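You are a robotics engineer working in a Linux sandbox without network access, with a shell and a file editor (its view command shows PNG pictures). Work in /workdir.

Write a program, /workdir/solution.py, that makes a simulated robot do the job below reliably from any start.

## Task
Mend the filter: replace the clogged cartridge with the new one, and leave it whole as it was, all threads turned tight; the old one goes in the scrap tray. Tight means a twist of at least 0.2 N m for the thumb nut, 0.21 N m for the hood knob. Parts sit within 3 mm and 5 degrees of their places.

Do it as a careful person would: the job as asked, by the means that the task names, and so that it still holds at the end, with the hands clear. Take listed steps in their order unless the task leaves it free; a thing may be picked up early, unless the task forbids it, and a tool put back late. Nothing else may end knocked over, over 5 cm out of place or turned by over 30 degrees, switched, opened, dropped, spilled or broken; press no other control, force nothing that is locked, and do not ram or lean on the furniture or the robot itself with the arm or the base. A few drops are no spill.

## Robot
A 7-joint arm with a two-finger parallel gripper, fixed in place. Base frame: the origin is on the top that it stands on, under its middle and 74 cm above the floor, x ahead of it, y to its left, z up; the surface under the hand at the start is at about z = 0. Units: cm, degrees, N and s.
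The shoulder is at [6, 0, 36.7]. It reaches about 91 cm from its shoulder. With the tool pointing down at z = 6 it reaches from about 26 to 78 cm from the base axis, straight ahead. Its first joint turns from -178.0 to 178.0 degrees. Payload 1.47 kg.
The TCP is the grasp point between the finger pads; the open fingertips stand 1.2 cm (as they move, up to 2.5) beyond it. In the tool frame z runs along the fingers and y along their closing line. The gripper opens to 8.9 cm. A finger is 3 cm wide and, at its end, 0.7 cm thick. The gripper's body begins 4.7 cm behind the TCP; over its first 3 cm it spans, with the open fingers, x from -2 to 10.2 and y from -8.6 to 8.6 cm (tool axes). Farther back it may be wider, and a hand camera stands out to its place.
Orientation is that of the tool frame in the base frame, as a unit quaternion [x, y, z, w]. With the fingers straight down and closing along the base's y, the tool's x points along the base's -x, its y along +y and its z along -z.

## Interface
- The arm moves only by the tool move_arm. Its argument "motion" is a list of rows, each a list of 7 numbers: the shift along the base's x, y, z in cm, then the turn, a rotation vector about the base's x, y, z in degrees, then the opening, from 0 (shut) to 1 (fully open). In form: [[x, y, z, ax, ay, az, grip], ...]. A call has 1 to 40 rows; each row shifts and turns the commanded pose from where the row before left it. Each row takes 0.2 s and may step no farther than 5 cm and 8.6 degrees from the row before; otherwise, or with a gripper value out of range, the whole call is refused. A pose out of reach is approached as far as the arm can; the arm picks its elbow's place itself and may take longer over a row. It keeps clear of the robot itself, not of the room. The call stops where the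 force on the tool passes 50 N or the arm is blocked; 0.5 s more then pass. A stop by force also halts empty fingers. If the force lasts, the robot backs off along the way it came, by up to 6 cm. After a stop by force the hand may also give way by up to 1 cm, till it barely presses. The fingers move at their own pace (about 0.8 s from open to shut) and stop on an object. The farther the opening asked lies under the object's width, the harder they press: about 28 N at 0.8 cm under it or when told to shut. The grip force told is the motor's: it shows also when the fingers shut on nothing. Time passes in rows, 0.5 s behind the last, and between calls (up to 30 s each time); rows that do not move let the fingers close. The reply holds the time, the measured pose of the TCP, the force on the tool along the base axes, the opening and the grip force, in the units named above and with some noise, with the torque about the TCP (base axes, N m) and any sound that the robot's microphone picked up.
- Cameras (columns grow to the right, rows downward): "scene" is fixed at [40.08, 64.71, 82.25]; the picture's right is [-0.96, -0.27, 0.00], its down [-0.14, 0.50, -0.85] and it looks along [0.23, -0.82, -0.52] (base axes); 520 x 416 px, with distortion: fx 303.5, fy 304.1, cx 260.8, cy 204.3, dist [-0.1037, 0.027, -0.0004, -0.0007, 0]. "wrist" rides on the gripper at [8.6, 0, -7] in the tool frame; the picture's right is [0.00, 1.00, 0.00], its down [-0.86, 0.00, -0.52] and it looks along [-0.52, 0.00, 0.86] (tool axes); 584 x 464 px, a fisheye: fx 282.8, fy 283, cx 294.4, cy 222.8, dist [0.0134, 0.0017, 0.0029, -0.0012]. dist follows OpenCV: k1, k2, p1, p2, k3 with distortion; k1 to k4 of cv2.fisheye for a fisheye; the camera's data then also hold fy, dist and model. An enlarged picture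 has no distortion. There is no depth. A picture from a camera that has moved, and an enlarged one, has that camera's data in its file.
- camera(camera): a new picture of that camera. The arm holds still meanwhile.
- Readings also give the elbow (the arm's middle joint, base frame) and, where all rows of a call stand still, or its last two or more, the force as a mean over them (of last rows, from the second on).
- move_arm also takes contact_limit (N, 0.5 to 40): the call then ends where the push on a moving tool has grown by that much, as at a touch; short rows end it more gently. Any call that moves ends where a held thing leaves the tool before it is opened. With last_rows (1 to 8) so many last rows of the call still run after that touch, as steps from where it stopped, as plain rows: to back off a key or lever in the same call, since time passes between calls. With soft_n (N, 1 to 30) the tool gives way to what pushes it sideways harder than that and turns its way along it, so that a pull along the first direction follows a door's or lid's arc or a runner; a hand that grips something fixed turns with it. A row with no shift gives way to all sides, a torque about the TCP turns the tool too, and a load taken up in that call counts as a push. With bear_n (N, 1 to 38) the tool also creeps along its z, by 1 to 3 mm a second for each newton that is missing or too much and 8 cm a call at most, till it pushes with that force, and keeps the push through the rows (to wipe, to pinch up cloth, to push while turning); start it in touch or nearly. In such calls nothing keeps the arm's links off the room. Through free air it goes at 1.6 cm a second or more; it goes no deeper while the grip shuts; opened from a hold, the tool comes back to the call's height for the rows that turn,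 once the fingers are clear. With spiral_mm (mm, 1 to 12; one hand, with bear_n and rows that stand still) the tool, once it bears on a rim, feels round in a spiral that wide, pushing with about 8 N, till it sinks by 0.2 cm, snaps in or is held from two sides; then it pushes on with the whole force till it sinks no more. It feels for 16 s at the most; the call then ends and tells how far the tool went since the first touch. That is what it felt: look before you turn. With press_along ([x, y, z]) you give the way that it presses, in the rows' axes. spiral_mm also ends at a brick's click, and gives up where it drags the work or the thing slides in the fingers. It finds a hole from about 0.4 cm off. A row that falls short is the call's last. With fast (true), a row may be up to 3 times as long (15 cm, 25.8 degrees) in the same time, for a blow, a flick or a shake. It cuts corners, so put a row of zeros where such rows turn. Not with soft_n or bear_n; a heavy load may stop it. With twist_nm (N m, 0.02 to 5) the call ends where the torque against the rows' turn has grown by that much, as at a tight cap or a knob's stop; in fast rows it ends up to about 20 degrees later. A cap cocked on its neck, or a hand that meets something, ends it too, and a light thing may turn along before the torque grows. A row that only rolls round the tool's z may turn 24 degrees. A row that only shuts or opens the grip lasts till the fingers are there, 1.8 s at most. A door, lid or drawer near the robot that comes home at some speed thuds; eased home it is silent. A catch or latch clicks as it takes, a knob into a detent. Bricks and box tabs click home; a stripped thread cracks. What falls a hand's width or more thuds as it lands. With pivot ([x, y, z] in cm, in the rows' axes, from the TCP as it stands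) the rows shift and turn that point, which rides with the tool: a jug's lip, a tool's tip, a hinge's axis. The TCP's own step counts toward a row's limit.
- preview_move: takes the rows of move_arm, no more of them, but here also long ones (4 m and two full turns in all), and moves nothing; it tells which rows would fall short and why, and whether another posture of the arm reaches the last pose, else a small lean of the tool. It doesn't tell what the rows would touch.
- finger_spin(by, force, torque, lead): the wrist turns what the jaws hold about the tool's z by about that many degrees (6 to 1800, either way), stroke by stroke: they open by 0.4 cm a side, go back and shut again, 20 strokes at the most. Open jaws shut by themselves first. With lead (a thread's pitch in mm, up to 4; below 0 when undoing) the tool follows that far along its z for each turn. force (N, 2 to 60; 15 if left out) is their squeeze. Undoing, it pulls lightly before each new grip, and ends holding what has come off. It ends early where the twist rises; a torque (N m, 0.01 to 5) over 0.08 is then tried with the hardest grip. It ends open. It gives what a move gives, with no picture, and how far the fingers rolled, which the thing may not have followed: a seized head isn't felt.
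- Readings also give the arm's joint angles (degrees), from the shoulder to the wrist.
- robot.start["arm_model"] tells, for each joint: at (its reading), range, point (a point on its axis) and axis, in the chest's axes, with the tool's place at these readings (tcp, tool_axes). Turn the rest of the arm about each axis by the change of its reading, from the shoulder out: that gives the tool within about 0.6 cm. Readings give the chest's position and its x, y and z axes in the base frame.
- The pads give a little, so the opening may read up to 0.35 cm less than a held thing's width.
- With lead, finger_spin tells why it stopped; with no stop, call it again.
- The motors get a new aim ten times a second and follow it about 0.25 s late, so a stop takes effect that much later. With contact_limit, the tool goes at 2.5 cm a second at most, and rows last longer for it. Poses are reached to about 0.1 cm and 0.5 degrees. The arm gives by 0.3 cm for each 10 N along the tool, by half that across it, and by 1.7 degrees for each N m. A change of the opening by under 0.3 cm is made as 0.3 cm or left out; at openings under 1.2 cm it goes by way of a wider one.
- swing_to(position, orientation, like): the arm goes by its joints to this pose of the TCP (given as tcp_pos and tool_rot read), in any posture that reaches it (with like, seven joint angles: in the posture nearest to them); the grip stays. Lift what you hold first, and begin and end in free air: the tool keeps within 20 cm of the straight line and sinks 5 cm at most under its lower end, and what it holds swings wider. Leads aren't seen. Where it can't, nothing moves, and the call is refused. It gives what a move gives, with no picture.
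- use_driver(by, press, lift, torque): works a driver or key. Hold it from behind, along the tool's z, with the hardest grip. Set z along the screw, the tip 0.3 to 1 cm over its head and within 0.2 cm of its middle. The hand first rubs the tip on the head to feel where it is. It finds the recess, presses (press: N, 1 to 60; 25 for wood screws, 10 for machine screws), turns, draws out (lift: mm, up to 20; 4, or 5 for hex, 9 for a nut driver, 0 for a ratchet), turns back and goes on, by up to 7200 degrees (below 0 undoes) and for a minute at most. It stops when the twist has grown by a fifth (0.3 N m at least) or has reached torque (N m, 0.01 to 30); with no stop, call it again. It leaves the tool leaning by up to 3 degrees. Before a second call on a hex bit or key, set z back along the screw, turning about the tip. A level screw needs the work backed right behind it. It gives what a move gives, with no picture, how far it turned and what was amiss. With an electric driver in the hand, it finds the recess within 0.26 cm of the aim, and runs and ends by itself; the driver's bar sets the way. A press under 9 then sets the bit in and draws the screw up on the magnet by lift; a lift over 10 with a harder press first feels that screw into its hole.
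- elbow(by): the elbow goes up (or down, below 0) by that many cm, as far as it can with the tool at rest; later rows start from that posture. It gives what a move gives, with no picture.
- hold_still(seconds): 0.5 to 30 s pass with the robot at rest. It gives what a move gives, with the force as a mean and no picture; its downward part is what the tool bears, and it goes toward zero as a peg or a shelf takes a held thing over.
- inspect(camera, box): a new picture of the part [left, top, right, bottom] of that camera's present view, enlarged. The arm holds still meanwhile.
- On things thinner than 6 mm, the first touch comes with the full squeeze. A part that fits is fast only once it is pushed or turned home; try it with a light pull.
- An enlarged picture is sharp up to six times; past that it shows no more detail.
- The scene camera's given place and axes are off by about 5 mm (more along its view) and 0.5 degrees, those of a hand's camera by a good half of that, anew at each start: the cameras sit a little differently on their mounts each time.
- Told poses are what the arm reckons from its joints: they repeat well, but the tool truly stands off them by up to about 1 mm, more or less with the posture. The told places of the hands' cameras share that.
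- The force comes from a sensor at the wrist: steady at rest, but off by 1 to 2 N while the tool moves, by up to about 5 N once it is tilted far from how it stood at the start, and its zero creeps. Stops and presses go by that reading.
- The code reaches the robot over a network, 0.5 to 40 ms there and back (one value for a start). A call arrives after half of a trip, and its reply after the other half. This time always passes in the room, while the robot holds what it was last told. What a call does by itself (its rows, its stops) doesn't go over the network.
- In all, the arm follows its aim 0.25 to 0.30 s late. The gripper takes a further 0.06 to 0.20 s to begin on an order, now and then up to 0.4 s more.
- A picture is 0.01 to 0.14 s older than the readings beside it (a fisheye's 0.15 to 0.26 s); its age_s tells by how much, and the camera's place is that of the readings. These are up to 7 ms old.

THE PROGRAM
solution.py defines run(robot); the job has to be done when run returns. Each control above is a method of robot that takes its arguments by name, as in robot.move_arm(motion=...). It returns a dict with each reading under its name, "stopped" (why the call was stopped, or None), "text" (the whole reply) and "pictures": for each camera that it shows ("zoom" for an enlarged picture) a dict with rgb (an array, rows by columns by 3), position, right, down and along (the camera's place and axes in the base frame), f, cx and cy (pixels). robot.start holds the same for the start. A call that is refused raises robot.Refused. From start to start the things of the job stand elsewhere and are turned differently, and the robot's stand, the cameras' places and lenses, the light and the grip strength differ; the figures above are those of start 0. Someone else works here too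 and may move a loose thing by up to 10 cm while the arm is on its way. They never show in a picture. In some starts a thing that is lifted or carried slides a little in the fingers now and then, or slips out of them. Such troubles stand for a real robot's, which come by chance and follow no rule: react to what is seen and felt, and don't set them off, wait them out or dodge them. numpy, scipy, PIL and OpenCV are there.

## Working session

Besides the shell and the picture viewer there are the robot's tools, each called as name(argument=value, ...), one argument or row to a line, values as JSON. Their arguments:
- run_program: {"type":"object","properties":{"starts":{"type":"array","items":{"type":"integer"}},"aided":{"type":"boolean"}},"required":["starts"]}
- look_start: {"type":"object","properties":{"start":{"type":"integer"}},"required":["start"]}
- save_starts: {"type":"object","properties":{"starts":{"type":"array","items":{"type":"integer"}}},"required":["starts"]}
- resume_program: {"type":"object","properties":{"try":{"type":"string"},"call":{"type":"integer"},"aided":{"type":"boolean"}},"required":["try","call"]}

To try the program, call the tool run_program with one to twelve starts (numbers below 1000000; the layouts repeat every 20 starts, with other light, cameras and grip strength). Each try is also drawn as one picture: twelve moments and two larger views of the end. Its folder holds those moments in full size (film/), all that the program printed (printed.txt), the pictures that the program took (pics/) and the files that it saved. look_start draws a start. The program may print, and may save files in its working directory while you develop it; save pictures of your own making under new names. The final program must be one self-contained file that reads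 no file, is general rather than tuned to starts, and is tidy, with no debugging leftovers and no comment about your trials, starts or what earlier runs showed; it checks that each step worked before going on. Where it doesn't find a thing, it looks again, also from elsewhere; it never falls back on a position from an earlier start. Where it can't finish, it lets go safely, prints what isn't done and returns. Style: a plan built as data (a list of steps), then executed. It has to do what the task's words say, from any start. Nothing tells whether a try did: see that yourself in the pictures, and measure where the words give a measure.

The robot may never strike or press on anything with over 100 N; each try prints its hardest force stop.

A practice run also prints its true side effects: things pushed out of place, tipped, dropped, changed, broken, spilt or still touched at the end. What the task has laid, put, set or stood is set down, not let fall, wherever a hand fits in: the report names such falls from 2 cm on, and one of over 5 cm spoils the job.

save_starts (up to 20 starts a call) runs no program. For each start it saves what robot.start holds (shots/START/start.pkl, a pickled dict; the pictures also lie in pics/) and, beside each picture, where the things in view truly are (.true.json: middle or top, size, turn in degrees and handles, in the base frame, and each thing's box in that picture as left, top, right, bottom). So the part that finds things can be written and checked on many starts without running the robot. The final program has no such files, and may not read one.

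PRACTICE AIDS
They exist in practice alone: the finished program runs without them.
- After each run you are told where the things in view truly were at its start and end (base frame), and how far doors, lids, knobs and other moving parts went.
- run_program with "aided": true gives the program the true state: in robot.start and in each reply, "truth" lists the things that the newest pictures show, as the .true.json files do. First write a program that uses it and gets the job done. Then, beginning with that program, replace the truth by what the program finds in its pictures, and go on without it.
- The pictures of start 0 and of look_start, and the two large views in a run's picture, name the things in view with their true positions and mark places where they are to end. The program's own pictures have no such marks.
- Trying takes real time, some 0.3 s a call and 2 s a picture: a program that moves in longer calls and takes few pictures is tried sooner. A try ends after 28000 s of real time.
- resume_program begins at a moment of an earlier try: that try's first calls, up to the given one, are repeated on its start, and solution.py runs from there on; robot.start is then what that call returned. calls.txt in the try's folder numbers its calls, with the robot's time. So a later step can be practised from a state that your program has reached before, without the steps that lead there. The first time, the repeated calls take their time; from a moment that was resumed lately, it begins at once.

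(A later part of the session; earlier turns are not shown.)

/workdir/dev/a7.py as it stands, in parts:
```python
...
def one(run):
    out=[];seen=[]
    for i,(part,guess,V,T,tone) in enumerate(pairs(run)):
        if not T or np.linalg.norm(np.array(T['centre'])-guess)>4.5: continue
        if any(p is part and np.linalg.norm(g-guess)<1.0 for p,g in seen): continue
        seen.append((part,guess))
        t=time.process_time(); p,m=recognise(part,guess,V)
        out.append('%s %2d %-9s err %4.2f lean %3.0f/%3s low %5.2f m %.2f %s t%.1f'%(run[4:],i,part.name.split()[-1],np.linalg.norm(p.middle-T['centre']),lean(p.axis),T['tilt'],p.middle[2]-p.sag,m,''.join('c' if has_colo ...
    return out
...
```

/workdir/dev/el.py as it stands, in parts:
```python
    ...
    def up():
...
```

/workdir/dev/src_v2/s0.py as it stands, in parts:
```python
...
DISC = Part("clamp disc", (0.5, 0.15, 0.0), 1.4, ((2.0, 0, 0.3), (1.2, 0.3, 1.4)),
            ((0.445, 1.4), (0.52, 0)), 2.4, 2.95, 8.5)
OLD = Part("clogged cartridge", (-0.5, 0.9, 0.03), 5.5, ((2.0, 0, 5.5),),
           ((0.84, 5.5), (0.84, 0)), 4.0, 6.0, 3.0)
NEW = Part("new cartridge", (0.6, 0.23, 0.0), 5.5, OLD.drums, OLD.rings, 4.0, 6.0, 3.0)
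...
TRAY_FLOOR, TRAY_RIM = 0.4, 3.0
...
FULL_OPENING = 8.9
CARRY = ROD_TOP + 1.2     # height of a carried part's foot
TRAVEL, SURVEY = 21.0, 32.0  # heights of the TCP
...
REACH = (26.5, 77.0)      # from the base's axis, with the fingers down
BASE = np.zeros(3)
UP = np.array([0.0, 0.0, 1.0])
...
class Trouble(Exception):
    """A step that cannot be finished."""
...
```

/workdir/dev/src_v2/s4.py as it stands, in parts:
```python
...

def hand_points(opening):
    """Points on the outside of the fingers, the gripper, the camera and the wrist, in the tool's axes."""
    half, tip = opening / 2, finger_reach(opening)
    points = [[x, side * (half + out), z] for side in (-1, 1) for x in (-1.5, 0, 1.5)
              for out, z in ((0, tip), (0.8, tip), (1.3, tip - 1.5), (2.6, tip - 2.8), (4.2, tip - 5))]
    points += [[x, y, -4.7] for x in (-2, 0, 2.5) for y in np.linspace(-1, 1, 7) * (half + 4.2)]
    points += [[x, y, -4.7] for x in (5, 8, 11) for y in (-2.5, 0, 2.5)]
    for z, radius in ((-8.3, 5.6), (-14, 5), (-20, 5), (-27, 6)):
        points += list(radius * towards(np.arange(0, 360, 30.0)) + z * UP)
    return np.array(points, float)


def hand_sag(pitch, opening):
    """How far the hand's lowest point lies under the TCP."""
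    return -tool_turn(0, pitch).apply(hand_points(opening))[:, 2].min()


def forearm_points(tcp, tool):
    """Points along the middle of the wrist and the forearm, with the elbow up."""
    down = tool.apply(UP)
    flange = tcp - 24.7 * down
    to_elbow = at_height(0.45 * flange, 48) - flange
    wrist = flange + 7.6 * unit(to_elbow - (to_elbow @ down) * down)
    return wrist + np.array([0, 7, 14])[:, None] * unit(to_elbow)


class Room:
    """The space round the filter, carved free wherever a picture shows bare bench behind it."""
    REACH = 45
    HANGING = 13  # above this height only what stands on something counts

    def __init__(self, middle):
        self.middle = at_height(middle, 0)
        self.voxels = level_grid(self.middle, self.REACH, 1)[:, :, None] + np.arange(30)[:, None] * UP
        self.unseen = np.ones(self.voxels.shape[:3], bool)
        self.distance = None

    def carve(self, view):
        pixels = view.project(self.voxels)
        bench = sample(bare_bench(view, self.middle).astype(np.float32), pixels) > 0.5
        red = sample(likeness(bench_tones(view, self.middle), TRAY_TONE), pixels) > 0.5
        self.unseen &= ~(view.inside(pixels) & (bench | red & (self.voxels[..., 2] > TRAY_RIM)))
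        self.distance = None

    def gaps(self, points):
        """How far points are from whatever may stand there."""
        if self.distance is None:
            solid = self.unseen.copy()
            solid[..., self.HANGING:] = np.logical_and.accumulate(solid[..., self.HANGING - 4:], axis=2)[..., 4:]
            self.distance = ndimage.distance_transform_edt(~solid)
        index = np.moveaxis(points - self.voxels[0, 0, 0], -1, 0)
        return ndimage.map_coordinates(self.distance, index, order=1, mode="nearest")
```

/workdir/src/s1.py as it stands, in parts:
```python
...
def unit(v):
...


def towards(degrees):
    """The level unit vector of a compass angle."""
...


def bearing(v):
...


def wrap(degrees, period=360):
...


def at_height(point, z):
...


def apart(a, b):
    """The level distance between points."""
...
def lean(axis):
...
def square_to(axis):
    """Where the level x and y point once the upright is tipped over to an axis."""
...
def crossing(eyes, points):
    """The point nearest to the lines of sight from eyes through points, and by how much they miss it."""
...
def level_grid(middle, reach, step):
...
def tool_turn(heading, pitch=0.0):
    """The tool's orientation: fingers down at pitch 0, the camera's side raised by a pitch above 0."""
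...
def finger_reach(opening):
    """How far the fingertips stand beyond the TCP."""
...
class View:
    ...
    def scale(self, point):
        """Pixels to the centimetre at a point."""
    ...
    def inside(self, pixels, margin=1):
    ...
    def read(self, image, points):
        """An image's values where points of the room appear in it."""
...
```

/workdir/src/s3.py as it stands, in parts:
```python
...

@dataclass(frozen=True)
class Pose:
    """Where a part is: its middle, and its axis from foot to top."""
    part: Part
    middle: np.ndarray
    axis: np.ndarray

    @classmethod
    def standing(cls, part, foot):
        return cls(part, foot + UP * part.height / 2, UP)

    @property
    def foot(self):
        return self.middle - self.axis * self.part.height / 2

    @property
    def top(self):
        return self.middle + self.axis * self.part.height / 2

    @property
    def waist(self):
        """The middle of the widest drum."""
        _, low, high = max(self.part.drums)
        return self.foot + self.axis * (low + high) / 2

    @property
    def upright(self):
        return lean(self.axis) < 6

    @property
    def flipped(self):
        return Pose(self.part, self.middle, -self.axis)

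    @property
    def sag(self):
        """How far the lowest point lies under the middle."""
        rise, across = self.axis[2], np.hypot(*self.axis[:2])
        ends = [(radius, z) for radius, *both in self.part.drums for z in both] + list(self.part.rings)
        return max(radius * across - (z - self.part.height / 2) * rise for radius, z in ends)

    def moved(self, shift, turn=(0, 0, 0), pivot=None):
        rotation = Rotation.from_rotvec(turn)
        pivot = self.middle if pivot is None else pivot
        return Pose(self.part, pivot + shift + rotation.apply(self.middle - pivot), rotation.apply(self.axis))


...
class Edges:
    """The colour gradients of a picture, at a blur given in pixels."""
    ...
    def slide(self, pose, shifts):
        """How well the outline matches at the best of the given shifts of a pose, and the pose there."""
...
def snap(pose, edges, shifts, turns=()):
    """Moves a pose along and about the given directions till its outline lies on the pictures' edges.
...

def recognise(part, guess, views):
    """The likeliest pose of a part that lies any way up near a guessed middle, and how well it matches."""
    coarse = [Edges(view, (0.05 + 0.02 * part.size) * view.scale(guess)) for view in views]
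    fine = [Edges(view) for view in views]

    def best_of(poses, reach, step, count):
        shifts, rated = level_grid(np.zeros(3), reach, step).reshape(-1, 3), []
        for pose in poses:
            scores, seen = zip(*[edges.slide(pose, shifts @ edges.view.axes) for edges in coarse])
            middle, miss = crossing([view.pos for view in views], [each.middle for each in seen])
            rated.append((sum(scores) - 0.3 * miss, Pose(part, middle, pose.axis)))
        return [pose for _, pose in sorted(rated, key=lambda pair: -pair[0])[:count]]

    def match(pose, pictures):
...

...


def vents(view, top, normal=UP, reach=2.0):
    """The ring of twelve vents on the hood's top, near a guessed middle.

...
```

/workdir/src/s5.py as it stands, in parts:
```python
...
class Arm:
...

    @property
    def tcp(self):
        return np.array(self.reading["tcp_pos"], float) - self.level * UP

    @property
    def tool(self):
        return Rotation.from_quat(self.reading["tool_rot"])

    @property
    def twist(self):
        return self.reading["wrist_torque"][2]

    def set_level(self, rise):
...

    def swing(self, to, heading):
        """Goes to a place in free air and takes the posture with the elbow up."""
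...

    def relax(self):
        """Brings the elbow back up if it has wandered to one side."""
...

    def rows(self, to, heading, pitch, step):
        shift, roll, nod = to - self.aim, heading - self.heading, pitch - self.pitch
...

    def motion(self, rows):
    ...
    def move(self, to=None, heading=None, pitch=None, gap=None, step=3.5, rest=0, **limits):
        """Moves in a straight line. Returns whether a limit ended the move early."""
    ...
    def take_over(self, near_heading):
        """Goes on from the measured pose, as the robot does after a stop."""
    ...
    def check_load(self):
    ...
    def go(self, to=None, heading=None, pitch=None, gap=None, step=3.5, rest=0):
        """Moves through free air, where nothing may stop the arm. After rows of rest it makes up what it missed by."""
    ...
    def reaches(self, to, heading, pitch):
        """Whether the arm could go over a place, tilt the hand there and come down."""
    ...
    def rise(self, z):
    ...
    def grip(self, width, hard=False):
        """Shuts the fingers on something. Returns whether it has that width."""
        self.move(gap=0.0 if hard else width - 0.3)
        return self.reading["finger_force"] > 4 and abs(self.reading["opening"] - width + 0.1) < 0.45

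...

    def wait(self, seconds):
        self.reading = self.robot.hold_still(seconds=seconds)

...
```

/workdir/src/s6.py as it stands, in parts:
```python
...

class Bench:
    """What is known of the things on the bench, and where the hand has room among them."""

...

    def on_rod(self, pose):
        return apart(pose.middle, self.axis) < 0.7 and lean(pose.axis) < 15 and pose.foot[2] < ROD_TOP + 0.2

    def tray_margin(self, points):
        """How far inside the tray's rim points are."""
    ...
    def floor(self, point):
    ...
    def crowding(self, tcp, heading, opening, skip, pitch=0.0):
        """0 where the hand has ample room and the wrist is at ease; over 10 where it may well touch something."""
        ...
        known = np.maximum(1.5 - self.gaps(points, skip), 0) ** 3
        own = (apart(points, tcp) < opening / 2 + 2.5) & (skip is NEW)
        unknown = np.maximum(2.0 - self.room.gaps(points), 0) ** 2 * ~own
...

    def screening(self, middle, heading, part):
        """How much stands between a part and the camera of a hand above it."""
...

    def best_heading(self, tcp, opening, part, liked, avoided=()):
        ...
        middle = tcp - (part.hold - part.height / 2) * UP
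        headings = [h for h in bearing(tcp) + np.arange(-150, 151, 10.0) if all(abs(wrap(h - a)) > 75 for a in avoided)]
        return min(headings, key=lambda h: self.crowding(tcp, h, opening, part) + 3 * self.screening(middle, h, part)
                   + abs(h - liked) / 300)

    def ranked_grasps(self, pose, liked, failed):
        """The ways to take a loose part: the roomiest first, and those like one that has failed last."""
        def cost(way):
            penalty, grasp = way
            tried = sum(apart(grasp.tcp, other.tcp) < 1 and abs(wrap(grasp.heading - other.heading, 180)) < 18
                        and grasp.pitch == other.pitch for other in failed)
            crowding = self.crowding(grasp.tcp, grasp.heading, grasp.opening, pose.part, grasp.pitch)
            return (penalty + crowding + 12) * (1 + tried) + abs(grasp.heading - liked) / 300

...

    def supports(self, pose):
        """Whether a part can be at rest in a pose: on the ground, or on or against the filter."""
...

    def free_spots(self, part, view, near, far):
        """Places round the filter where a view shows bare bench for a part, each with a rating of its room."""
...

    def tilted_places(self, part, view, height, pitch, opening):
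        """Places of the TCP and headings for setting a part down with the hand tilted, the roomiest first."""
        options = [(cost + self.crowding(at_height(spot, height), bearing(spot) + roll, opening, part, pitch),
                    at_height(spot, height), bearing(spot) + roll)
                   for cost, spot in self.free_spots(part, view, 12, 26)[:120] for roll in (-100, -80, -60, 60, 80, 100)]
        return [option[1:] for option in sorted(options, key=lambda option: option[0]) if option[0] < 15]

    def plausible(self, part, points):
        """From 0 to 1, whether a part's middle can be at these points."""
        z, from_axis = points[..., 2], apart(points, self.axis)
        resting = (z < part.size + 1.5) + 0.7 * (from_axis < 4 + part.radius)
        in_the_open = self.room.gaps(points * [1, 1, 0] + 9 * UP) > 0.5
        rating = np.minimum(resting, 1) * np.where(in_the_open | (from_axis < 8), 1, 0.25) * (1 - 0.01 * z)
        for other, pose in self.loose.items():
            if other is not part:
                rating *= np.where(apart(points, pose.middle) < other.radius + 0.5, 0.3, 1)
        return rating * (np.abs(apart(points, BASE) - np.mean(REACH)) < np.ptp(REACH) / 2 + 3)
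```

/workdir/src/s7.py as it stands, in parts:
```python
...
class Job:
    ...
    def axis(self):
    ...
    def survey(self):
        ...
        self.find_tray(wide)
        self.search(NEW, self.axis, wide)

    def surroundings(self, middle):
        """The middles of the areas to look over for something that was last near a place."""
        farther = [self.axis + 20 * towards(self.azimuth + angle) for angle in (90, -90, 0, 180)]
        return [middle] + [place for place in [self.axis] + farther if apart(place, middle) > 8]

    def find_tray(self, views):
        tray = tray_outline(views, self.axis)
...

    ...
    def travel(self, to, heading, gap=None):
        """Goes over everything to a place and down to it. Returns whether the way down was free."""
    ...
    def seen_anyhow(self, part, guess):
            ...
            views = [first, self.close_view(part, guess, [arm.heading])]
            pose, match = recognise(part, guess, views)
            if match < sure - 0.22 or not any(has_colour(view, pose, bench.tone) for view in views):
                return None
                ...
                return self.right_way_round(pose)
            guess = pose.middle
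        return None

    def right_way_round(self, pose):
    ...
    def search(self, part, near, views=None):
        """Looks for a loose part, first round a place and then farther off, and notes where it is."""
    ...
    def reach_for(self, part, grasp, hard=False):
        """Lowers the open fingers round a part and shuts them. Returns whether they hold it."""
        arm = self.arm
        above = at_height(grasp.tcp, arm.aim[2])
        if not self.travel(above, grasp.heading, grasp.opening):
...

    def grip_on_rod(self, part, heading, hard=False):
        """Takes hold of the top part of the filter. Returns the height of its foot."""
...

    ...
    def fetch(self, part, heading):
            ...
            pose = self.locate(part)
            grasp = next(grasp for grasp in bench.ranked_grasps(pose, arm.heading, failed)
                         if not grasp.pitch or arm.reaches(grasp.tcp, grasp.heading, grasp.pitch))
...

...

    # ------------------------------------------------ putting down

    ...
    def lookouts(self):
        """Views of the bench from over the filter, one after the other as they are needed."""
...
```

```bash
cd /workdir; cat > dev/ed.py <<'E'
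def sub(f,a,b):
    f='/workdir/src/'+f; s=open(f).read(); assert s.count(a)==1,(f,a,s.count(a)); open(f,'w').write(s.replace(a,b))
def between(f,a,b,new):
    f='/workdir/src/'+f; s=open(f).read(); assert s.count(a)==1,(f,a,s.count(a)); i=s.index(a); j=s.index(b,i) if b else len(s); open(f,'w').write(s[:i]+new+s[j:])
E
python3 - <<'E'
exec(open('dev/ed.py').read())
between('s3.py','    @property\n    def sag(self):','    def moved(','''    @property
    def sag(self):
        """How far the lowest point lies under the middle."""
        return self.extent(-UP)

    def extent(self, direction):
        """How far the part reaches from its middle in a direction."""
        along, across = self.axis @ direction, np.linalg.norm(np.cross(self.axis, direction))
        ends = [(radius, z) for radius, *both in self.part.drums for z in both] + list(self.part.rings)
        return max(radius * across + (z - self.part.height / 2) * along for radius, z in ends)

''')
between('s3.py','def recognise(','def vents(','''def recognise(part, guess, views, ground):
    """The likeliest pose of a part that lies any way up near a guessed middle, and how well it matches."""
    coarse = [Edges(view, (0.05 + 0.02 * part.size) * view.scale(guess)) for view in views]
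    fine = [Edges(view) for view in views]

    def best_of(poses, reach, step, count):
        shifts, rated = level_grid(np.zeros(3), reach, step).reshape(-1, 3), []
        for pose in poses:
            scores, seen = zip(*[edges.slide(pose, shifts @ edges.view.axes) for edges in coarse])
            middle, miss = crossing([view.pos for view in views], [each.middle for each in seen])
            rated.append((sum(scores) - 0.3 * miss, Pose(part, middle, pose.axis)))
        return [pose for _, pose in sorted(rated, key=lambda pair: -pair[0])[:count]]

    def match(pose, pictures):
        return np.mean([edges.slide(pose, np.zeros((1, 3)))[0] for edges in pictures])

    def rating(pose):
        afloat = pose.middle[2] - pose.sag - ground
        unlikely = 1.5 * max(-0.2 - afloat, 0) + np.clip(afloat - 0.1, 0, 0.15) + 0.03 * (abs(pose.axis[2]) < 0.999)
        return match(pose, fine) + 0.7 * match(pose, coarse) - unlikely

    fits = []
    for tilt, sides, count in ((0, 1, 1), (30, 18, 2), (60, 24, 2), (90, 48, 3), (120, 24, 2), (150, 18, 2), (180, 1, 1)):
        axes = np.cos(np.radians(tilt)) * UP + np.sin(np.radians(tilt)) * towards(np.arange(sides) * 360 / sides)
        for pose in best_of([Pose(part, guess, axis) for axis in axes], 1.3 + 0.45 * part.size,
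                            0.08 + 0.03 * part.size, count):
            turns = level_grid(np.zeros(3), 0.18 * (tilt % 90 > 0), 0.09).reshape(-1, 3)[:, :2] @ square_to(pose.axis)
            fits += best_of([pose.moved(0, turn) for turn in turns], 0.5, 0.1, 1)
    fits += [pose.moved(0, np.pi * square_to(pose.axis)[0], pose.waist) for pose in (fits[0], fits[-1])]
    fits = [snap(pose, fine, np.eye(3))[0] for pose in fits]
    pose = max(fits + [snap(pose, fine, np.eye(3), square_to(pose.axis))[0] for pose in fits], key=rating)
    return pose, match(pose, fine)


''')
# room
between('s4.py','def hand_points(','class Room:','''def hand_points(opening):
    """Points on the fingers, the gripper and the camera, in the tool's axes."""
    half, tip = opening / 2, finger_reach(opening)
    points = [[x, side * (half + out), z] for side in (-1, 1) for x in (-1.5, 0, 1.5)
              for out, z in ((-0.4, tip), (0.8, tip), (1.3, tip - 1.5), (2.6, tip - 2.8), (4.2, tip - 5))]
    points += [[x, y, -4.7] for x in (-2, 0, 2.5) for y in np.linspace(-1, 1, 7) * (half + 4.2)]
    points += [[x, y, -4.7] for x in (5, 8, 11) for y in (-2.5, 0, 2.5)]
    return np.concatenate([points, 5.6 * towards(np.arange(0, 360, 30.0)) - 8.3 * UP])


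def hand_sag(pitch, opening):
    """How far the hand's lowest point lies under the TCP."""
    return -tool_turn(0, pitch).apply(hand_points(opening))[:, 2].min()


def arm_line(tcp, tool):
    """Points along the middle of the wrist and the forearm, with the elbow up."""
    down = tool.apply(UP)
    flange = tcp - 24.7 * down
    to_elbow = at_height(0.45 * flange, 52) - flange
    wrist = flange + 7.6 * unit(to_elbow - (to_elbow @ down) * down)
    return np.concatenate([flange + np.outer([12, 6, 0], down), wrist + np.outer([0, 7, 14], unit(to_elbow))])


''')
between('s4.py','        self.unseen &= ~(view.inside',None,'''        self.free(view.inside(pixels) & (bench | red & (self.voxels[..., 2] > TRAY_RIM)))

    def free(self, voxels):
        self.unseen &= ~voxels
        self.distance = None

    def gaps(self, points):
        """How far points are from whatever may stand there; below 0 inside it."""
        if self.distance is None:
            solid = self.unseen.copy()
            solid[..., self.HANGING:] = np.logical_and.accumulate(solid[..., self.HANGING - 4:], axis=2)[..., 4:]
            self.distance = ndimage.distance_transform_edt(~solid) - ndimage.distance_transform_edt(solid) + solid
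        index = np.moveaxis(points - self.voxels[0, 0, 0], -1, 0)
        return ndimage.map_coordinates(self.distance, index, order=1, mode="nearest")


''')
# arm
between('s5.py','    def relax(','    def rows(','''    def relax(self, limit=50):
        """Brings the elbow back up if the third joint has wandered past a limit."""
        if abs(self.reading["joint angles"][2]) > limit:
            self.rise(SURVEY)
            self.go(pitch=0.0)
            self.swing(self.aim, self.heading)
            self.check_load()

''')
between('s5.py','        return self.reading["finger_force"] > 4 and abs(','    def wait(','''        return self.reading["finger_force"] > 4 and -0.55 < self.reading["opening"] - width < 0.2

    def clasp(self, width):
        """Shuts the fingers on something that may turn between them. Returns whether it is at most so wide."""
        self.move(gap=0.0)
        found = self.reading["opening"]
        return 1 < found < width + 0.15 and self.grip(found + 0.1)

    def release(self, gap):
        self.load = None
        self.move(gap=min(gap, FULL_OPENING))

    def release_moving(self, gap, shift):
        """Opens the fingers in the middle of a steady move."""
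        rows = [[*(shift / 6), 0, 0, 0]] * 3
        holding = self.motion(rows)
        self.load, self.gap = None, gap
        self.reading = self.robot.move_arm(motion=holding + self.motion(rows))
        self.take_over(self.heading)

''')
# grasps
between('s6.py','@dataclass(frozen=True)\nclass Grasp:','class Bench:','''@dataclass(frozen=True)
class Grasp:
    """A way to take a part, and what it is good for: to "use" the part, to "turn" it over or just to "move" it."""
    tcp: np.ndarray
    heading: float
    width: float
    purpose: str = "use"
    pitch: float = 0.0
    turn: float = 0.0   # about the closing line

    @property
    def opening(self):
        return min(self.width + 1.2, FULL_OPENING)

    def likeness(self, other):
        return np.exp(-(np.linalg.norm(self.tcp - other.tcp) / 1.5) ** 2 - ((self.pitch - other.pitch) / 15) ** 2
                      - (wrap(self.heading - other.heading, 180) / 25) ** 2)


def headings(place):
    """The headings that the wrist allows over a place."""
    return bearing(place) + np.arange(-150, 151, 10.0)


def turning_grasps(pose):
    """Grasps round a fallen part's waist, with the hand tilted against the turn and the fingertips just clear."""
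    tilt, width, azimuth = lean(pose.axis), 2 * pose.part.radius, bearing(pose.middle)
    turn = tilt if tilt < 140 or pose.part is DISC else tilt - 100
    pitch = -float(np.clip(turn - 70, 0, 33))
    for heading in headings(pose.middle) if tilt > 168 else [azimuth + wrap(bearing(pose.axis) - azimuth)]:
        ahead, _, down = tool_turn(heading, pitch).as_matrix().T
        tcp = pose.waist - 1.2 * down + (0.5 if tilt < 110 else 0) * ahead
        lowest = pose.middle[2] - pose.sag + 0.15 + hand_sag(pitch, width)
        if abs(heading - azimuth) <= 150:
            yield Grasp(tcp + down * max(lowest - tcp[2], 0) / down[2], heading, width, "turn", pitch, turn)


def moving_grasps(pose):
    """Grasps from straight above that only take a part out of a corner, each with a penalty for its awkwardness."""
    for heading in headings(pose.middle):
        side = towards(heading + 90)
        left, right, endwise = pose.extent(side), pose.extent(-side), abs(side @ pose.axis)
        if left + right > FULL_OPENING - 1.2:
            continue
        for depth in (1.3, 0.3) + ((-0.6,) if endwise > 0.9 else ()):
            z = max(pose.waist[2] - depth, pose.middle[2] - pose.sag + 0.15) + finger_reach(left + right)
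            for offset in (-1, 0, 1):
                tcp = at_height(pose.middle + side * (left - right) / 2 + offset * towards(heading), z)
                penalty = 10 + 30 * endwise * np.sqrt(1 - endwise ** 2) + 6 * abs(offset) + 4 * (1.3 - depth)
                yield penalty, Grasp(tcp, heading, left + right, "move")


def grasps(pose):
    """The ways to take a loose part, each with a penalty."""
    part = pose.part
    if pose.upright:
        best = [Grasp(pose.foot + part.hold * UP, heading, part.width) for heading in headings(pose.middle)]
    else:
        ends = [pose, pose.flipped] if part in (OLD, NEW) and lean(pose.axis) > 60 else [pose]
        best = [grasp for end in ends for grasp in turning_grasps(end)]
    return [(-10 * pose.upright, grasp) for grasp in best] + list(moving_grasps(pose))


''')
between('s6.py','        own = (apart(points, tcp)','    def screening(','''        unknown = np.maximum(2.0 - self.room.gaps(points), 0) ** 3
        line = arm_line(tcp, tool)
        forearm = np.maximum(7.5 - self.gaps(line, skip), 0) ** 2 + 0.3 * np.maximum(8 - self.room.gaps(line), 0) ** 2
        roll = abs(heading - bearing(tcp))
        return 4 * known.sum() + 0.3 * unknown.sum() + forearm.sum() + (roll / 110) ** 4

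''')
sub('s6.py','''        headings = [h for h in bearing(tcp) + np.arange(-150, 151, 10.0) if all(abs(wrap(h - a)) > 75 for a in avoided)]
        return min(headings, key''','''        allowed = [h for h in headings(tcp) if all(abs(wrap(h - a)) > 75 for a in avoided)]
        return min(allowed, key''')
between('s6.py','    def ranked_grasps(','    def supports(','''    def ranked_grasps(self, pose, liked, failed):
        """The ways to take a loose part that have room: the best first, and those like one that has failed last."""
        ways = [(penalty + self.crowding(grasp.tcp, grasp.heading, grasp.opening, pose.part, grasp.pitch)
                 + 40 * sum(map(grasp.likeness, failed)) + abs(grasp.heading - liked) / 300, grasp)
                for penalty, grasp in grasps(pose)]
        return [grasp for cost, grasp in sorted(ways, key=lambda way: way[0]) if cost < 300]

''')
sub('s6.py','''    def on_rod(self, pose):''','''    def unmap_known(self):
        """Takes the filter, the tray and the loose parts out of the map of unknown things."""
        voxels = self.room.voxels
        self.room.free((self.gaps(voxels, None) < 1.2) | (self.tray_margin(voxels) > 0) & (voxels[..., 2] < 6))

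    def on_rod(self, pose):''')
between('s6.py','    def tilted_places(','    def plausible(','''    def tilted_places(self, part, view, height, pitch, opening):
        """Places of the TCP and headings for setting a part down with the hand tilted, the roomiest first.

        Far from the base, a steeply tilted hand keeps the last joint off its end."""
        spots = [(cost + max(60 - apart(spot, BASE), 0) * (pitch > 40), at_height(spot, height))
                 for cost, spot in self.free_spots(part, view, 12, 28)]
        options = [(cost + 2 * self.crowding(tcp, bearing(tcp) + roll, opening, part, pitch), tcp, bearing(tcp) + roll)
                   for cost, tcp in sorted(spots, key=lambda spot: spot[0])[:120] for roll in (-100, -80, -60, 60, 80, 100)]
        return [option[1:] for option in sorted(options, key=lambda option: option[0]) if option[0] < 25]

    def headroom(self, points):
        """How far places are from the wall and other tall things."""
        return self.room.gaps(points * [1, 1, 0] + 25 * UP)

''')
sub('s6.py','''        return rating * (np.abs(apart(points, BASE) - np.mean(REACH)) < np.ptp(REACH) / 2 + 3)''','''        in_reach = np.abs(apart(points, BASE) - np.mean(REACH)) < np.ptp(REACH) / 2 + 3
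        return rating * in_reach * (self.headroom(points) > 2)''')
# job
sub('s7.py','''        self.search(NEW, self.axis, wide)
''','''        self.search(NEW, self.axis, wide)
        self.bench.unmap_known()
''')
between('s7.py','        farther = [self.axis','    def find_tray(','''        yield middle
        if apart(self.axis, middle) > 8:
            yield self.axis
        for place in self.axis + 20 * towards(self.azimuth + np.array([90, -90, 0, 180])):
            if self.bench.headroom(place[None])[0] > 8:
                yield place

''')
sub('s7.py','''            pose, match = recognise(part, guess, views)
''','''            pose, match = recognise(part, guess, views, bench.floor(guess))
''')
sub('s7.py','''            guess = pose.middle
        return None
''','''            if bench.supports(pose) and np.linalg.norm(pose.middle - guess) < 3 + part.size:
                guess = pose.middle
        return None
''')
between('s7.py','        above = at_height(grasp.tcp, arm.aim[2])','    def grip_on_rod(','''        above = at_height(grasp.tcp, TRAVEL if grasp.pitch else arm.aim[2])
        if not self.travel(above, grasp.heading, grasp.opening):
            return False
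        if grasp.pitch:
            arm.go(pitch=grasp.pitch, rest=2)
        arm.move(grasp.tcp, step=0.5, contact_limit=5)
        down = arm.tcp[2] < grasp.tcp[2] + 0.35
        if down and (arm.clasp(grasp.width) if grasp.purpose == "move" else arm.grip(grasp.width, hard)):
            arm.load, self.taken_from = part, grasp
            return True
        arm.release(grasp.opening)
        arm.rise(above[2])
        return False

''')
between('s7.py','            grasp = next(grasp for grasp in bench.ranked','    # ------------------------------------------------ putting down','''            grasp = next((grasp for grasp in bench.ranked_grasps(pose, arm.heading, failed)
                          if not grasp.pitch or arm.reaches(grasp.tcp, grasp.heading, grasp.pitch)), None)
            if grasp is None:
                break
            if not self.reach_for(part, grasp):
                failed.append(grasp)
                continue
            del bench.loose[part]
            arm.rise(CARRY + part.hold)
            if grasp.purpose == "use":
                return
            self.turn_over(pose, grasp)
        raise Trouble(f"the {part.name} could not be picked up upright")

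    def turn_over(self, pose, grasp):
        """Puts a fallen part that is now held on a free place, turned as far toward upright as the grasp allows."""
        arm, bench, part = self.arm, self.bench, pose.part
        pitch = min(grasp.pitch + grasp.turn, 70)
        nod = tool_turn(grasp.heading, pitch) * tool_turn(grasp.heading, grasp.pitch).inv()
        held = pose.moved(-grasp.tcp).moved(0, nod.as_rotvec(), BASE)
        lowest = hand_sag(pitch, grasp.width) + 0.1
        height = max(held.sag - held.middle[2], lowest)
        blocked = [self.axis]
        for view in self.lookouts():
            places = [(tcp, heading) for tcp, heading in bench.tilted_places(part, view, height, pitch, grasp.opening)
                      if apart(blocked, tcp).min() > 8]
            tcp, heading = next((place for place in places[:20] if arm.reaches(*place, pitch)), (None, None))
            if tcp is None:
                continue
            arm.go(at_height(tcp, arm.aim[2]), heading)
            arm.relax(15)
            arm.go(at_height(tcp, TRAVEL), pitch=pitch, rest=2)
            arm.move(at_height(tcp, max(height - 0.8, lowest)), step=0.4, contact_limit=3)
            if arm.tcp[2] < height + 1.2:
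                self.let_settle(part, grasp)
                return
            blocked.append(tcp)
        raise Trouble(f"there is no room to turn the {part.name} over")

    def let_settle(self, part, grasp):
        """Lets go of a part that rests on the bench. The disc, on its edge, is drawn back so that it tips onto its foot."""
        arm = self.arm
        if grasp.turn > 150:
            arm.release_moving(grasp.opening + 1, -6 * towards(arm.heading))
        else:
            arm.release(grasp.opening + 1)
        self.bench.loose[part] = Pose.standing(part, at_height(arm.tcp + arm.tool.apply(1.5 * UP), 0))
        arm.rise(TRAVEL)
        arm.go(pitch=0.0)

''')
E
sed -i 's/recognise(part,guess,V)/recognise(part,guess,V,0.0)/; s/^print(.\\n..join(sum(Pool(2).map(one,sys.argv\[1:\]),\[\])))/R=sum(Pool(2).map(one,sys.argv[1:]),[]); print(len(R)); print("\\n".join(r for r in R if float(r.split("err")[1].split()[0])>0.3 or float(r.split(" m ")[1].split()[0])<0.62 or abs(float(r.split("lean")[1].split("\/")[0])-float(r.split("\/")[1].split()[0]))%180>8 or ("cart" not in r and "hood" not in r and abs(float(r.split("lean")[1].split("\/")[0])-float(r.split("\/")[1].split()[0]))>8)))/' dev/a7.py; dev/mk.sh; time python3 dev/a7.py 030_start32 030_start35 030_start37 030_start39
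```

```text
48
start32  7 nut       err 7.06 lean  59/180 low  0.99 m 0.29 -- t6.0
start32 12 nut       err 6.21 lean 130/180 low  1.30 m 0.14 -- t6.1
start32 17 nut       err 6.06 lean  49/180 low  1.32 m 0.28 -- t6.4
start35  5 knob      err 0.07 lean  90/ 90 low -0.02 m 0.60 cc t6.9
start37  4 nut       err 5.33 lean  38/180 low  4.47 m 0.17 -c t5.5
start37  9 nut       err 2.12 lean  73/180 low -0.25 m 0.15 -- t5.0
start37 26 disc      err 0.13 lean   2/180 low -0.20 m 0.34 cc t7.3
start37 35 disc      err 0.11 lean 180/180 low -0.10 m 0.59 c- t7.1
start37 65 hood      err 0.18 lean  90/ 90 low  0.04 m 0.61 cc t9.5
start37 68 hood      err 0.39 lean  91/ 90 low -0.43 m 0.61 -c t9.6
start39  4 nut       err 2.26 lean  90/180 low -0.41 m 0.16 -- t5.1
start39 14 nut       err 0.40 lean   5/180 low -0.44 m 0.97 cc t5.7
start39 41 nut       err 5.86 lean  90/180 low  2.54 m 0.49 -- t6.0
start39 80 hood      err 0.59 lean  20/ 18 low  3.45 m 0.38 cc t9.9
start39 81 hood      err 0.11 lean 162/ 18 low  3.07 m 0.63 cc t9.7
real	3m16.286s
user	5m37.712s
sys	0m1.290s
```

```bash
cd /workdir; wc -l src/*.py solution.py; ls dev runs | head -100; cat dev/mk.sh
```

```text
    72 src/s0.py
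   165 src/s1.py
   117 src/s2.py
   307 src/s3.py
    57 src/s4.py
   179 src/s5.py
   201 src/s6.py
   621 src/s7.py
  1719 solution.py
  3438 total
dev:
a1.py
a2.py
a3.py
a4.py
a5.py
a6.py
a7.py
a8.py
a9.py
b1.py
b2.py
b3.py
base.py
cam.py
data.py
dots.py
drop.py
e1.py
e10.py
e11.py
e2.py
e3.py
e4.py
e5.py
e6.py
e7.py
e8.py
e9.py
ed.py
edge.py
el.py
fl.py
gr.py
h.py
ik.py
lib.py
mk.sh
mont.py
mounts.pkl
rec_eval.pkl
sm.py
src_v1
src_v2
t1.py
t2.py
t3.py
tail.py
tr.py
v1.py
v1lib.py
v2.py
x1.py
x2.py

runs:
002_start0
003_start0
004_start0
005_start0
006_start0
007_start0
008_start0
009_start0
010_start0
011_start1
011_start2
011_start4
012_start4
013_start10
013_start11
013_start12
013_start13
013_start15
013_start17
013_start3
013_start5
013_start6
013_start7
013_start8
013_start9
014_start9
015_start17
016_start5
018_start0
018_start4
019_start0
020_start0
021_start0
022_start0
023_start0
024_start1
024_start10
024_start14
024_start16
024_start18
024_start2
024_start3
024_start6
025_start1
#!/bin/bash
cd /workdir; cat src/s*.py "$@" > solution.py; python3 -m pyflakes solution.py 2>/dev/null | head; python3 -c "import ast;ast.parse(open('solution.py').read())"
```

```bash
cd /workdir; cat src/s0.py src/s1.py src/s2.py
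```

```text
"""Replaces the clogged cartridge of an oil mist filter.

Lengths are in cm and angles in degrees. Places are in the base frame, with z counted from the bench.
A heading is the compass angle of the tool's x, the side that carries the hand camera.
"""
from dataclasses import dataclass

import cv2
import numpy as np
from scipy import ndimage
from scipy.optimize import least_squares
from scipy.spatial.transform import Rotation


@dataclass(frozen=True)
class Part:
    """A round part. Heights are counted from its foot."""
    name: str
    tone: tuple         # lightness, warmth and greenness against the bench
    height: float
    drums: tuple        # radius, from, to
    rings: tuple        # radius, height: further circles on the top or bottom face
    width: float        # where the fingers hold it
    hold: float         # height of the TCP while they do
    seat: float         # height of its foot in the whole filter
    pitch: float = 0.0  # of its thread
    tight: float = 0.0  # N m

    @property
    def radius(self):
        return max(drum[0] for drum in self.drums)

    @property
    def size(self):
        return max(self.radius, self.height / 2)


KNOB = Part("hood knob", (-0.65, 0.17, 0.0), 1.9, ((0.9, 0, 0.6), (1.58, 0.6, 1.6)),
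            ((1.33, 1.9), (0.4, 0)), 3.2, 2.9, 12.1, 0.1, 0.21)
HOOD = Part("filter hood", (-0.25, -0.68, -0.02), 9.1, ((2.9, 0, 9.0),),
            ((0.37, 9.1), (2.9, 8.62), (2.7, 0)), 5.8, 8.5, 3.0)
NUT = Part("thumb nut", (-0.15, 1.15, 0.29), 1.4, ((0.87, 0, 0.4), (1.28, 0.4, 1.4)),
           ((0.44, 1.4), (0.5, 0)), 2.6, 2.8, 9.9, 0.125, 0.2)
DISC = Part("clamp disc", (0.5, 0.15, 0.0), 1.4, ((2.0, 0, 0.3), (1.2, 0.3, 1.4)),
            ((0.445, 1.4), (0.52, 0)), 2.4, 2.95, 8.5)
OLD = Part("clogged cartridge", (-0.5, 0.9, 0.03), 5.5, ((2.0, 0, 5.5),),
           ((0.84, 5.5), (0.84, 0)), 4.0, 6.0, 3.0)
NEW = Part("new cartridge", (0.6, 0.23, 0.0), 5.5, OLD.drums, OLD.rings, 4.0, 6.0, 3.0)

TRAY_TONE = (-0.75, 1.35, -0.46)
TRAY_FLOOR, TRAY_RIM = 0.4, 3.0
ROD_TOP = 12.9
HOOD_TOP = HOOD.seat + HOOD.height
VENT_RING = 2.31
FULL_OPENING = 8.9
CARRY = ROD_TOP + 1.2     # height of a carried part's foot
TRAVEL, SURVEY = 21.0, 32.0  # heights of the TCP
HOVER = 7.0               # from a part's top up to the TCP, for a close look
REACH = (26.5, 77.0)      # from the base's axis, with the fingers down
BASE = np.zeros(3)
UP = np.array([0.0, 0.0, 1.0])
LEVEL = np.eye(3)[:2]


class Trouble(Exception):
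    """A step that cannot be finished."""


class Slipped(Exception):
    """The held part has left the fingers."""


# ---------------------------------------------------------------- geometry

def unit(v):
    return v / np.maximum(np.linalg.norm(v, axis=-1, keepdims=True), 1e-9)


def towards(degrees):
    """The level unit vector of a compass angle."""
    a = np.radians(degrees)
    return np.stack([np.cos(a), np.sin(a), np.zeros_like(a)], axis=-1)


def bearing(v):
    return float(np.degrees(np.arctan2(v[1], v[0])))


def wrap(degrees, period=360):
    return (degrees + period / 2) % period - period / 2


def at_height(point, z):
    return np.array([point[0], point[1], z], float)


def apart(a, b):
    """The level distance between points."""
    return np.linalg.norm(np.asarray(a)[..., :2] - np.asarray(b)[..., :2], axis=-1)


def lean(axis):
    return float(np.degrees(np.arccos(np.clip(axis[2], -1, 1))))


def square_to(axis):
    """Where the level x and y point once the upright is tipped over to an axis."""
    hinge = towards(bearing(axis) + 90)
    return Rotation.from_rotvec(hinge * lean(axis), degrees=True).apply(LEVEL)


def crossing(eyes, points):
    """The point nearest to the lines of sight from eyes through points, and by how much they miss it."""
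    blind = [np.eye(3) - np.outer(ray, ray) for ray in unit(np.subtract(points, eyes))]
    point = np.linalg.solve(sum(blind), sum(each @ eye for each, eye in zip(blind, eyes)))
    return point, sum(np.linalg.norm(each @ (point - eye)) for each, eye in zip(blind, eyes))


def level_grid(middle, reach, step):
    ticks = np.arange(-reach, reach + step / 2, step)
    return middle + np.stack(np.meshgrid(ticks, ticks, [0.0], indexing="ij"), axis=-1)[:, :, 0]


def tool_turn(heading, pitch=0.0):
    """The tool's orientation: fingers down at pitch 0, the camera's side raised by a pitch above 0."""
    return Rotation.from_euler("ZYX", [heading, -pitch, 180], degrees=True)


def finger_reach(opening):
    """How far the fingertips stand beyond the TCP."""
    return float(np.interp(opening, [0, 1.8, 3.0, 4.5, 6.3, 8.9], [2.5, 2.53, 2.49, 2.37, 2.05, 1.24]))


# ---------------------------------------------------------------- pictures

class View:
    """A picture with its camera model and, for the hand camera, the hand's state."""

    def __init__(self, picture, level=0.0, hand=None, mount=None):
        self.picture, self.level, self.rgb = picture, level, picture["rgb"]
        self.focal = np.array([picture["f"], picture.get("fy", picture["f"])])
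        self.centre = np.array([picture["cx"], picture["cy"]])
        self.dist = np.array(picture.get("dist", np.zeros(5)), float)
        self.fisheye = picture.get("model") == "fisheye"
        self.tcp, self.tool, self.opening = hand or (None, None, None)
        self.set_mount(mount)

    def set_mount(self, mount):
        """Corrects the camera's told pose by a shift and a turn in the tool's axes."""
        self.pos = np.array(self.picture["position"], float) - self.level * UP
        self.axes = np.array([self.picture[k] for k in ("right", "down", "along")], float)
        if mount is not None:
            self.pos = self.pos + self.tool.apply(mount[:3])
            self.axes = Rotation.from_rotvec(self.tool.apply(mount[3:])).apply(self.axes)

    def project(self, points):
        local = (np.asarray(points, float) - self.pos) @ self.axes.T
        xy, depth, k = local[..., :2], local[..., 2:], self.dist
        if self.fisheye:
            off = np.maximum(np.linalg.norm(xy, axis=-1, keepdims=True), 1e-9)
            angle = np.minimum(np.arctan2(off, depth), 1.6)
            xy = xy / off * angle * np.polyval([k[3], k[2], k[1], k[0], 1], angle ** 2)
        else:
            xy = xy / np.maximum(depth, 1e-3)
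            if k.any():
                r2 = np.minimum((xy ** 2).sum(axis=-1, keepdims=True), 1.5)
                xy = xy * np.polyval([k[4], k[1], k[0], 1], r2)
        return xy * self.focal + self.centre

    def rays(self, pixels):
        xy = (np.asarray(pixels, float) - self.centre) / self.focal
        k = self.dist
        bend = [k[3], k[2], k[1], k[0], 1] if self.fisheye else [k[4], k[1], k[0], 1]
        seen = np.maximum(np.linalg.norm(xy, axis=-1, keepdims=True), 1e-9)
        true = seen
        for _ in range(8):
            true = seen / np.polyval(bend, true ** 2)
        angle = true if self.fisheye else np.arctan(true)
        return np.concatenate([xy / seen * np.sin(angle), np.cos(angle)], axis=-1) @ self.axes

    def on_plane(self, pixels, point, normal=UP):
        rays = self.rays(pixels)
        slope = rays @ normal
        slope = np.where(np.abs(slope) < 1e-6, 1e-6, slope)
        return self.pos + rays * (np.dot(point - self.pos, normal) / slope)[..., None]

    def scale(self, point):
        """Pixels to the centimetre at a point."""
        return self.focal[0] / np.linalg.norm(point - self.pos)

    def inside(self, pixels, margin=1):
        h, w = self.rgb.shape[:2]
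        u, v = pixels[..., 0], pixels[..., 1]
        within = (u >= margin) & (u <= w - 1 - margin) & (v >= margin) & (v <= h - 1 - margin)
        if self.fisheye:
            within &= np.linalg.norm(pixels - self.centre, axis=-1) < 0.49 * w
        return within

    def hidden(self, points):
        """Which points the fingers or the gripper's body hide from the hand camera."""
        hidden = np.zeros(points.shape[:-1], bool)
        if self.tool is None:
            return hidden
        to_tool = self.tool.as_matrix()
        eye = (self.pos - self.tcp) @ to_tool
        span = (points - self.pos) @ to_tool
        span = np.where(np.abs(span) < 1e-9, 1e-9, span)
        half, tip = self.opening / 2, finger_reach(self.opening)
        blocks = [([-2.5, -7.5, -12], [2.6, 7.5, -4.3])]
        for side in (-1, 1):
            for wide, outer, end in ((1.6, 1.3, tip + 0.1), (1.6, 2.6, tip - 2.6), (1.8, 4.5, tip - 4.8)):
                y0, y1 = sorted((side * (half + 0.1), side * (half + outer)))
                blocks.append(([-wide, y0, -6], [wide, y1, end]))
        for low, high in blocks:
            a, b = (np.array(low) - eye) / span, (np.array(high) - eye) / span
            enter, leave = np.minimum(a, b).max(axis=-1), np.maximum(a, b).min(axis=-1)
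            hidden |= (enter < leave) & (enter < 1) & (leave > 0)
        return hidden

    def shows(self, points):
        return self.inside(self.project(points), 3) & ~self.hidden(points)

    def read(self, image, points):
        """An image's values where points of the room appear in it."""
        return sample(image, self.project(points))


def sample(image, pixels):
    """An image's values at any array of pixel positions."""
    flat = np.asarray(pixels, np.float32).reshape(-1, 2)
    rows = -(-len(flat) // 1024)
    padded = np.zeros((rows * 1024, 2), np.float32)
    padded[:len(flat)] = np.clip(flat, -1e4, 1e4)
    out = cv2.remap(image, padded.reshape(rows, 1024, 2), None, cv2.INTER_LINEAR, borderMode=cv2.BORDER_REPLICATE)
    return out.reshape(rows * 1024, -1)[:len(flat)].reshape(np.shape(pixels)[:-1] + image.shape[2:])


# ---------------------------------------------------------------- colours

def tones(view, blur=0.8):
    """Lightness, warmth and greenness of each pixel, as logarithms."""
    smooth = cv2.GaussianBlur(view.rgb.astype(np.float32), (0, 0), blur)
    r, g, b = np.moveaxis(np.log(smooth + 8), -1, 0)
    return np.dstack([(r + g + b) / 3, r - b, g - (r + b) / 2])


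def bench_points(view, middle):
    """Points round a place that a view shows; most of them are bare bench."""
    points = level_grid(at_height(middle, 0), 16, 1).reshape(-1, 3)
    return points[view.shows(points)]


def bench_tones(view, middle, blur=0.8):
    """The tones of a picture against those of the bench, which takes out light and colour cast."""
    image, points = tones(view, blur), bench_points(view, middle)
    if len(points) < 50:
        return image - np.median(image.reshape(-1, 3), axis=0)
    return image - np.median(view.read(image, points), axis=0)


def likeness(image, tone):
    """From 0 to 1, how well each pixel has the tone."""
    tone = np.array(tone, np.float32)
    coloured = abs(tone[1]) > 0.5
    spread = np.array([0.9, 0.4, 0.16] if coloured else [0.4, 0.17, 0.09], np.float32)
    return np.exp(-0.5 * (((image - tone) / spread) ** 2).sum(axis=-1) ** 2)


def bare_bench(view, middle):
    """The mask of the bare bench: the smooth area of its colour that spreads round a place."""
    image = bench_tones(view, middle, 1.2)
    slope = np.hypot(*(cv2.Sobel(image[..., 0], cv2.CV_32F, *d, ksize=1) for d in ((1, 0), (0, 1)))) / 2
    plain = (slope < 0.03) & (np.abs(image) < [1.0, 0.25, 0.08]).all(axis=-1) & (image[..., 0] < 0.55)
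    plain = ndimage.binary_opening(plain, iterations=3)
    labels, count = ndimage.label(plain)
    u, v = np.round(view.project(bench_points(view, middle))).astype(int).T
    hits = np.bincount(labels[v, u], minlength=count + 1)
    hits[0] = 0
    return (hits > max(0.06 * len(u), 20))[labels]


def hood_guesses(views):
    """Places where the pictures show a blue patch of the hood's size, the likeliest first."""
    bluish = []
    for view in views:
        image = tones(view)
        bluish.append(np.clip((np.median(image[..., 1]) - image[..., 1] - 0.45) / 0.4, 0, 1).astype(np.float32))
    places = level_grid(np.array([10.0, 0, 0]), 70, 1)
    workable = (np.abs(apart(places, BASE) - 52) < 26) & (places[..., 0] > -20)
    places = places[workable][:, None]
    ring = towards(np.arange(0, 360, 45.0))
    body = places + np.concatenate([2.2 * ring + HOOD_TOP * UP, 1.5 * ring + (HOOD_TOP - 2) * UP])
    votes, voters = 0, 0
    for view, blue in zip(views, bluish):
        seen = view.shows(body)
        votes = votes + (view.read(blue, body) * seen).mean(axis=1)
        voters = voters + seen.mean(axis=1)
    score, guesses = votes / (voters + 0.5), []
    while score.max() > 0.1 and len(guesses) < 3:
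        guesses.append(at_height(places[score.argmax(), 0], HOOD_TOP))
        score = score * (apart(places[:, 0], guesses[-1]) > 7)
    return guesses


def colour_spots(views, part, middle, plausible):
    """Where several views agree on a patch of the part's colour and size, the likeliest first.

    plausible(points) rates from 0 to 1 where the part's middle can be at all."""
    step, size = 0.5, part.size
    levels = np.arange(min(part.radius, part.height / 2), 15, 1.0)
    places = level_grid(at_height(middle, 0), 32, step) + levels[:, None, None, None] * UP

    def between(values, inner, outer):
        distance = apart(level_grid(np.zeros(3), np.ceil(outer), step), np.zeros(3))
        kernel = ((distance >= inner) & (distance <= outer)).astype(np.float32)
        return np.array([cv2.filter2D(layer, -1, kernel / kernel.sum()) for layer in values])

    scores = []
    for view in views:
        image, pixels = bench_tones(view, middle), view.project(places)
        seen = view.shows(places).astype(np.float32)
        match = sample(likeness(image, part.tone), pixels) * seen
        ground = sample(np.maximum(bare_bench(view, middle), likeness(image, TRAY_TONE)), pixels) * seen
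        alone = between(ground, size + 1, size + 4) / (between(seen, size + 1, size + 4) + 0.05)
        scores.append((between(match, 0, part.radius) - between(match, size + 1, size + 2.5)) * (0.4 + 0.6 * alone))
    ranked = np.sort(np.clip(scores, 0, 1), axis=0)[::-1]
    score = np.tensordot([0.3, 0.5, 0.2][:len(views)], ranked[:3], 1) * plausible(places)
    spots = []
    while score.max() > 0.05 and len(spots) < 3:
        spots.append(places[np.unravel_index(score.argmax(), score.shape)])
        score = score * (apart(places, spots[-1]) > size + 1.5)
    return spots


def tray_outline(views, middle):
    """The tray's middle, half sizes and compass angle, or None."""
    places = level_grid(at_height(middle, TRAY_RIM / 2), 40, 0.25)
    red, seen = 0, 0
    for view in views:
        shown = view.shows(places)
        red = red + shown * view.read(likeness(bench_tones(view, middle), TRAY_TONE), places)
        seen = seen + shown
    mask = ndimage.binary_fill_holes(ndimage.binary_closing(red > 0.35 * np.maximum(seen, 1), iterations=2))
    labels, count = ndimage.label(ndimage.binary_opening(mask, iterations=2))
    if count == 0:
        return None
    largest = labels == 1 + np.bincount(labels.ravel())[1:].argmax()
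    (x, y), size, angle = cv2.minAreaRect(places[largest][:, :2].astype(np.float32))
    whole = (seen[ndimage.binary_dilation(largest, iterations=3)] > 0).mean() > 0.98
    if not whole or min(size) < 8 or max(size) > 17:
        return None
    return np.array([x, y, 0.0]), np.array(size) / 2, angle
```

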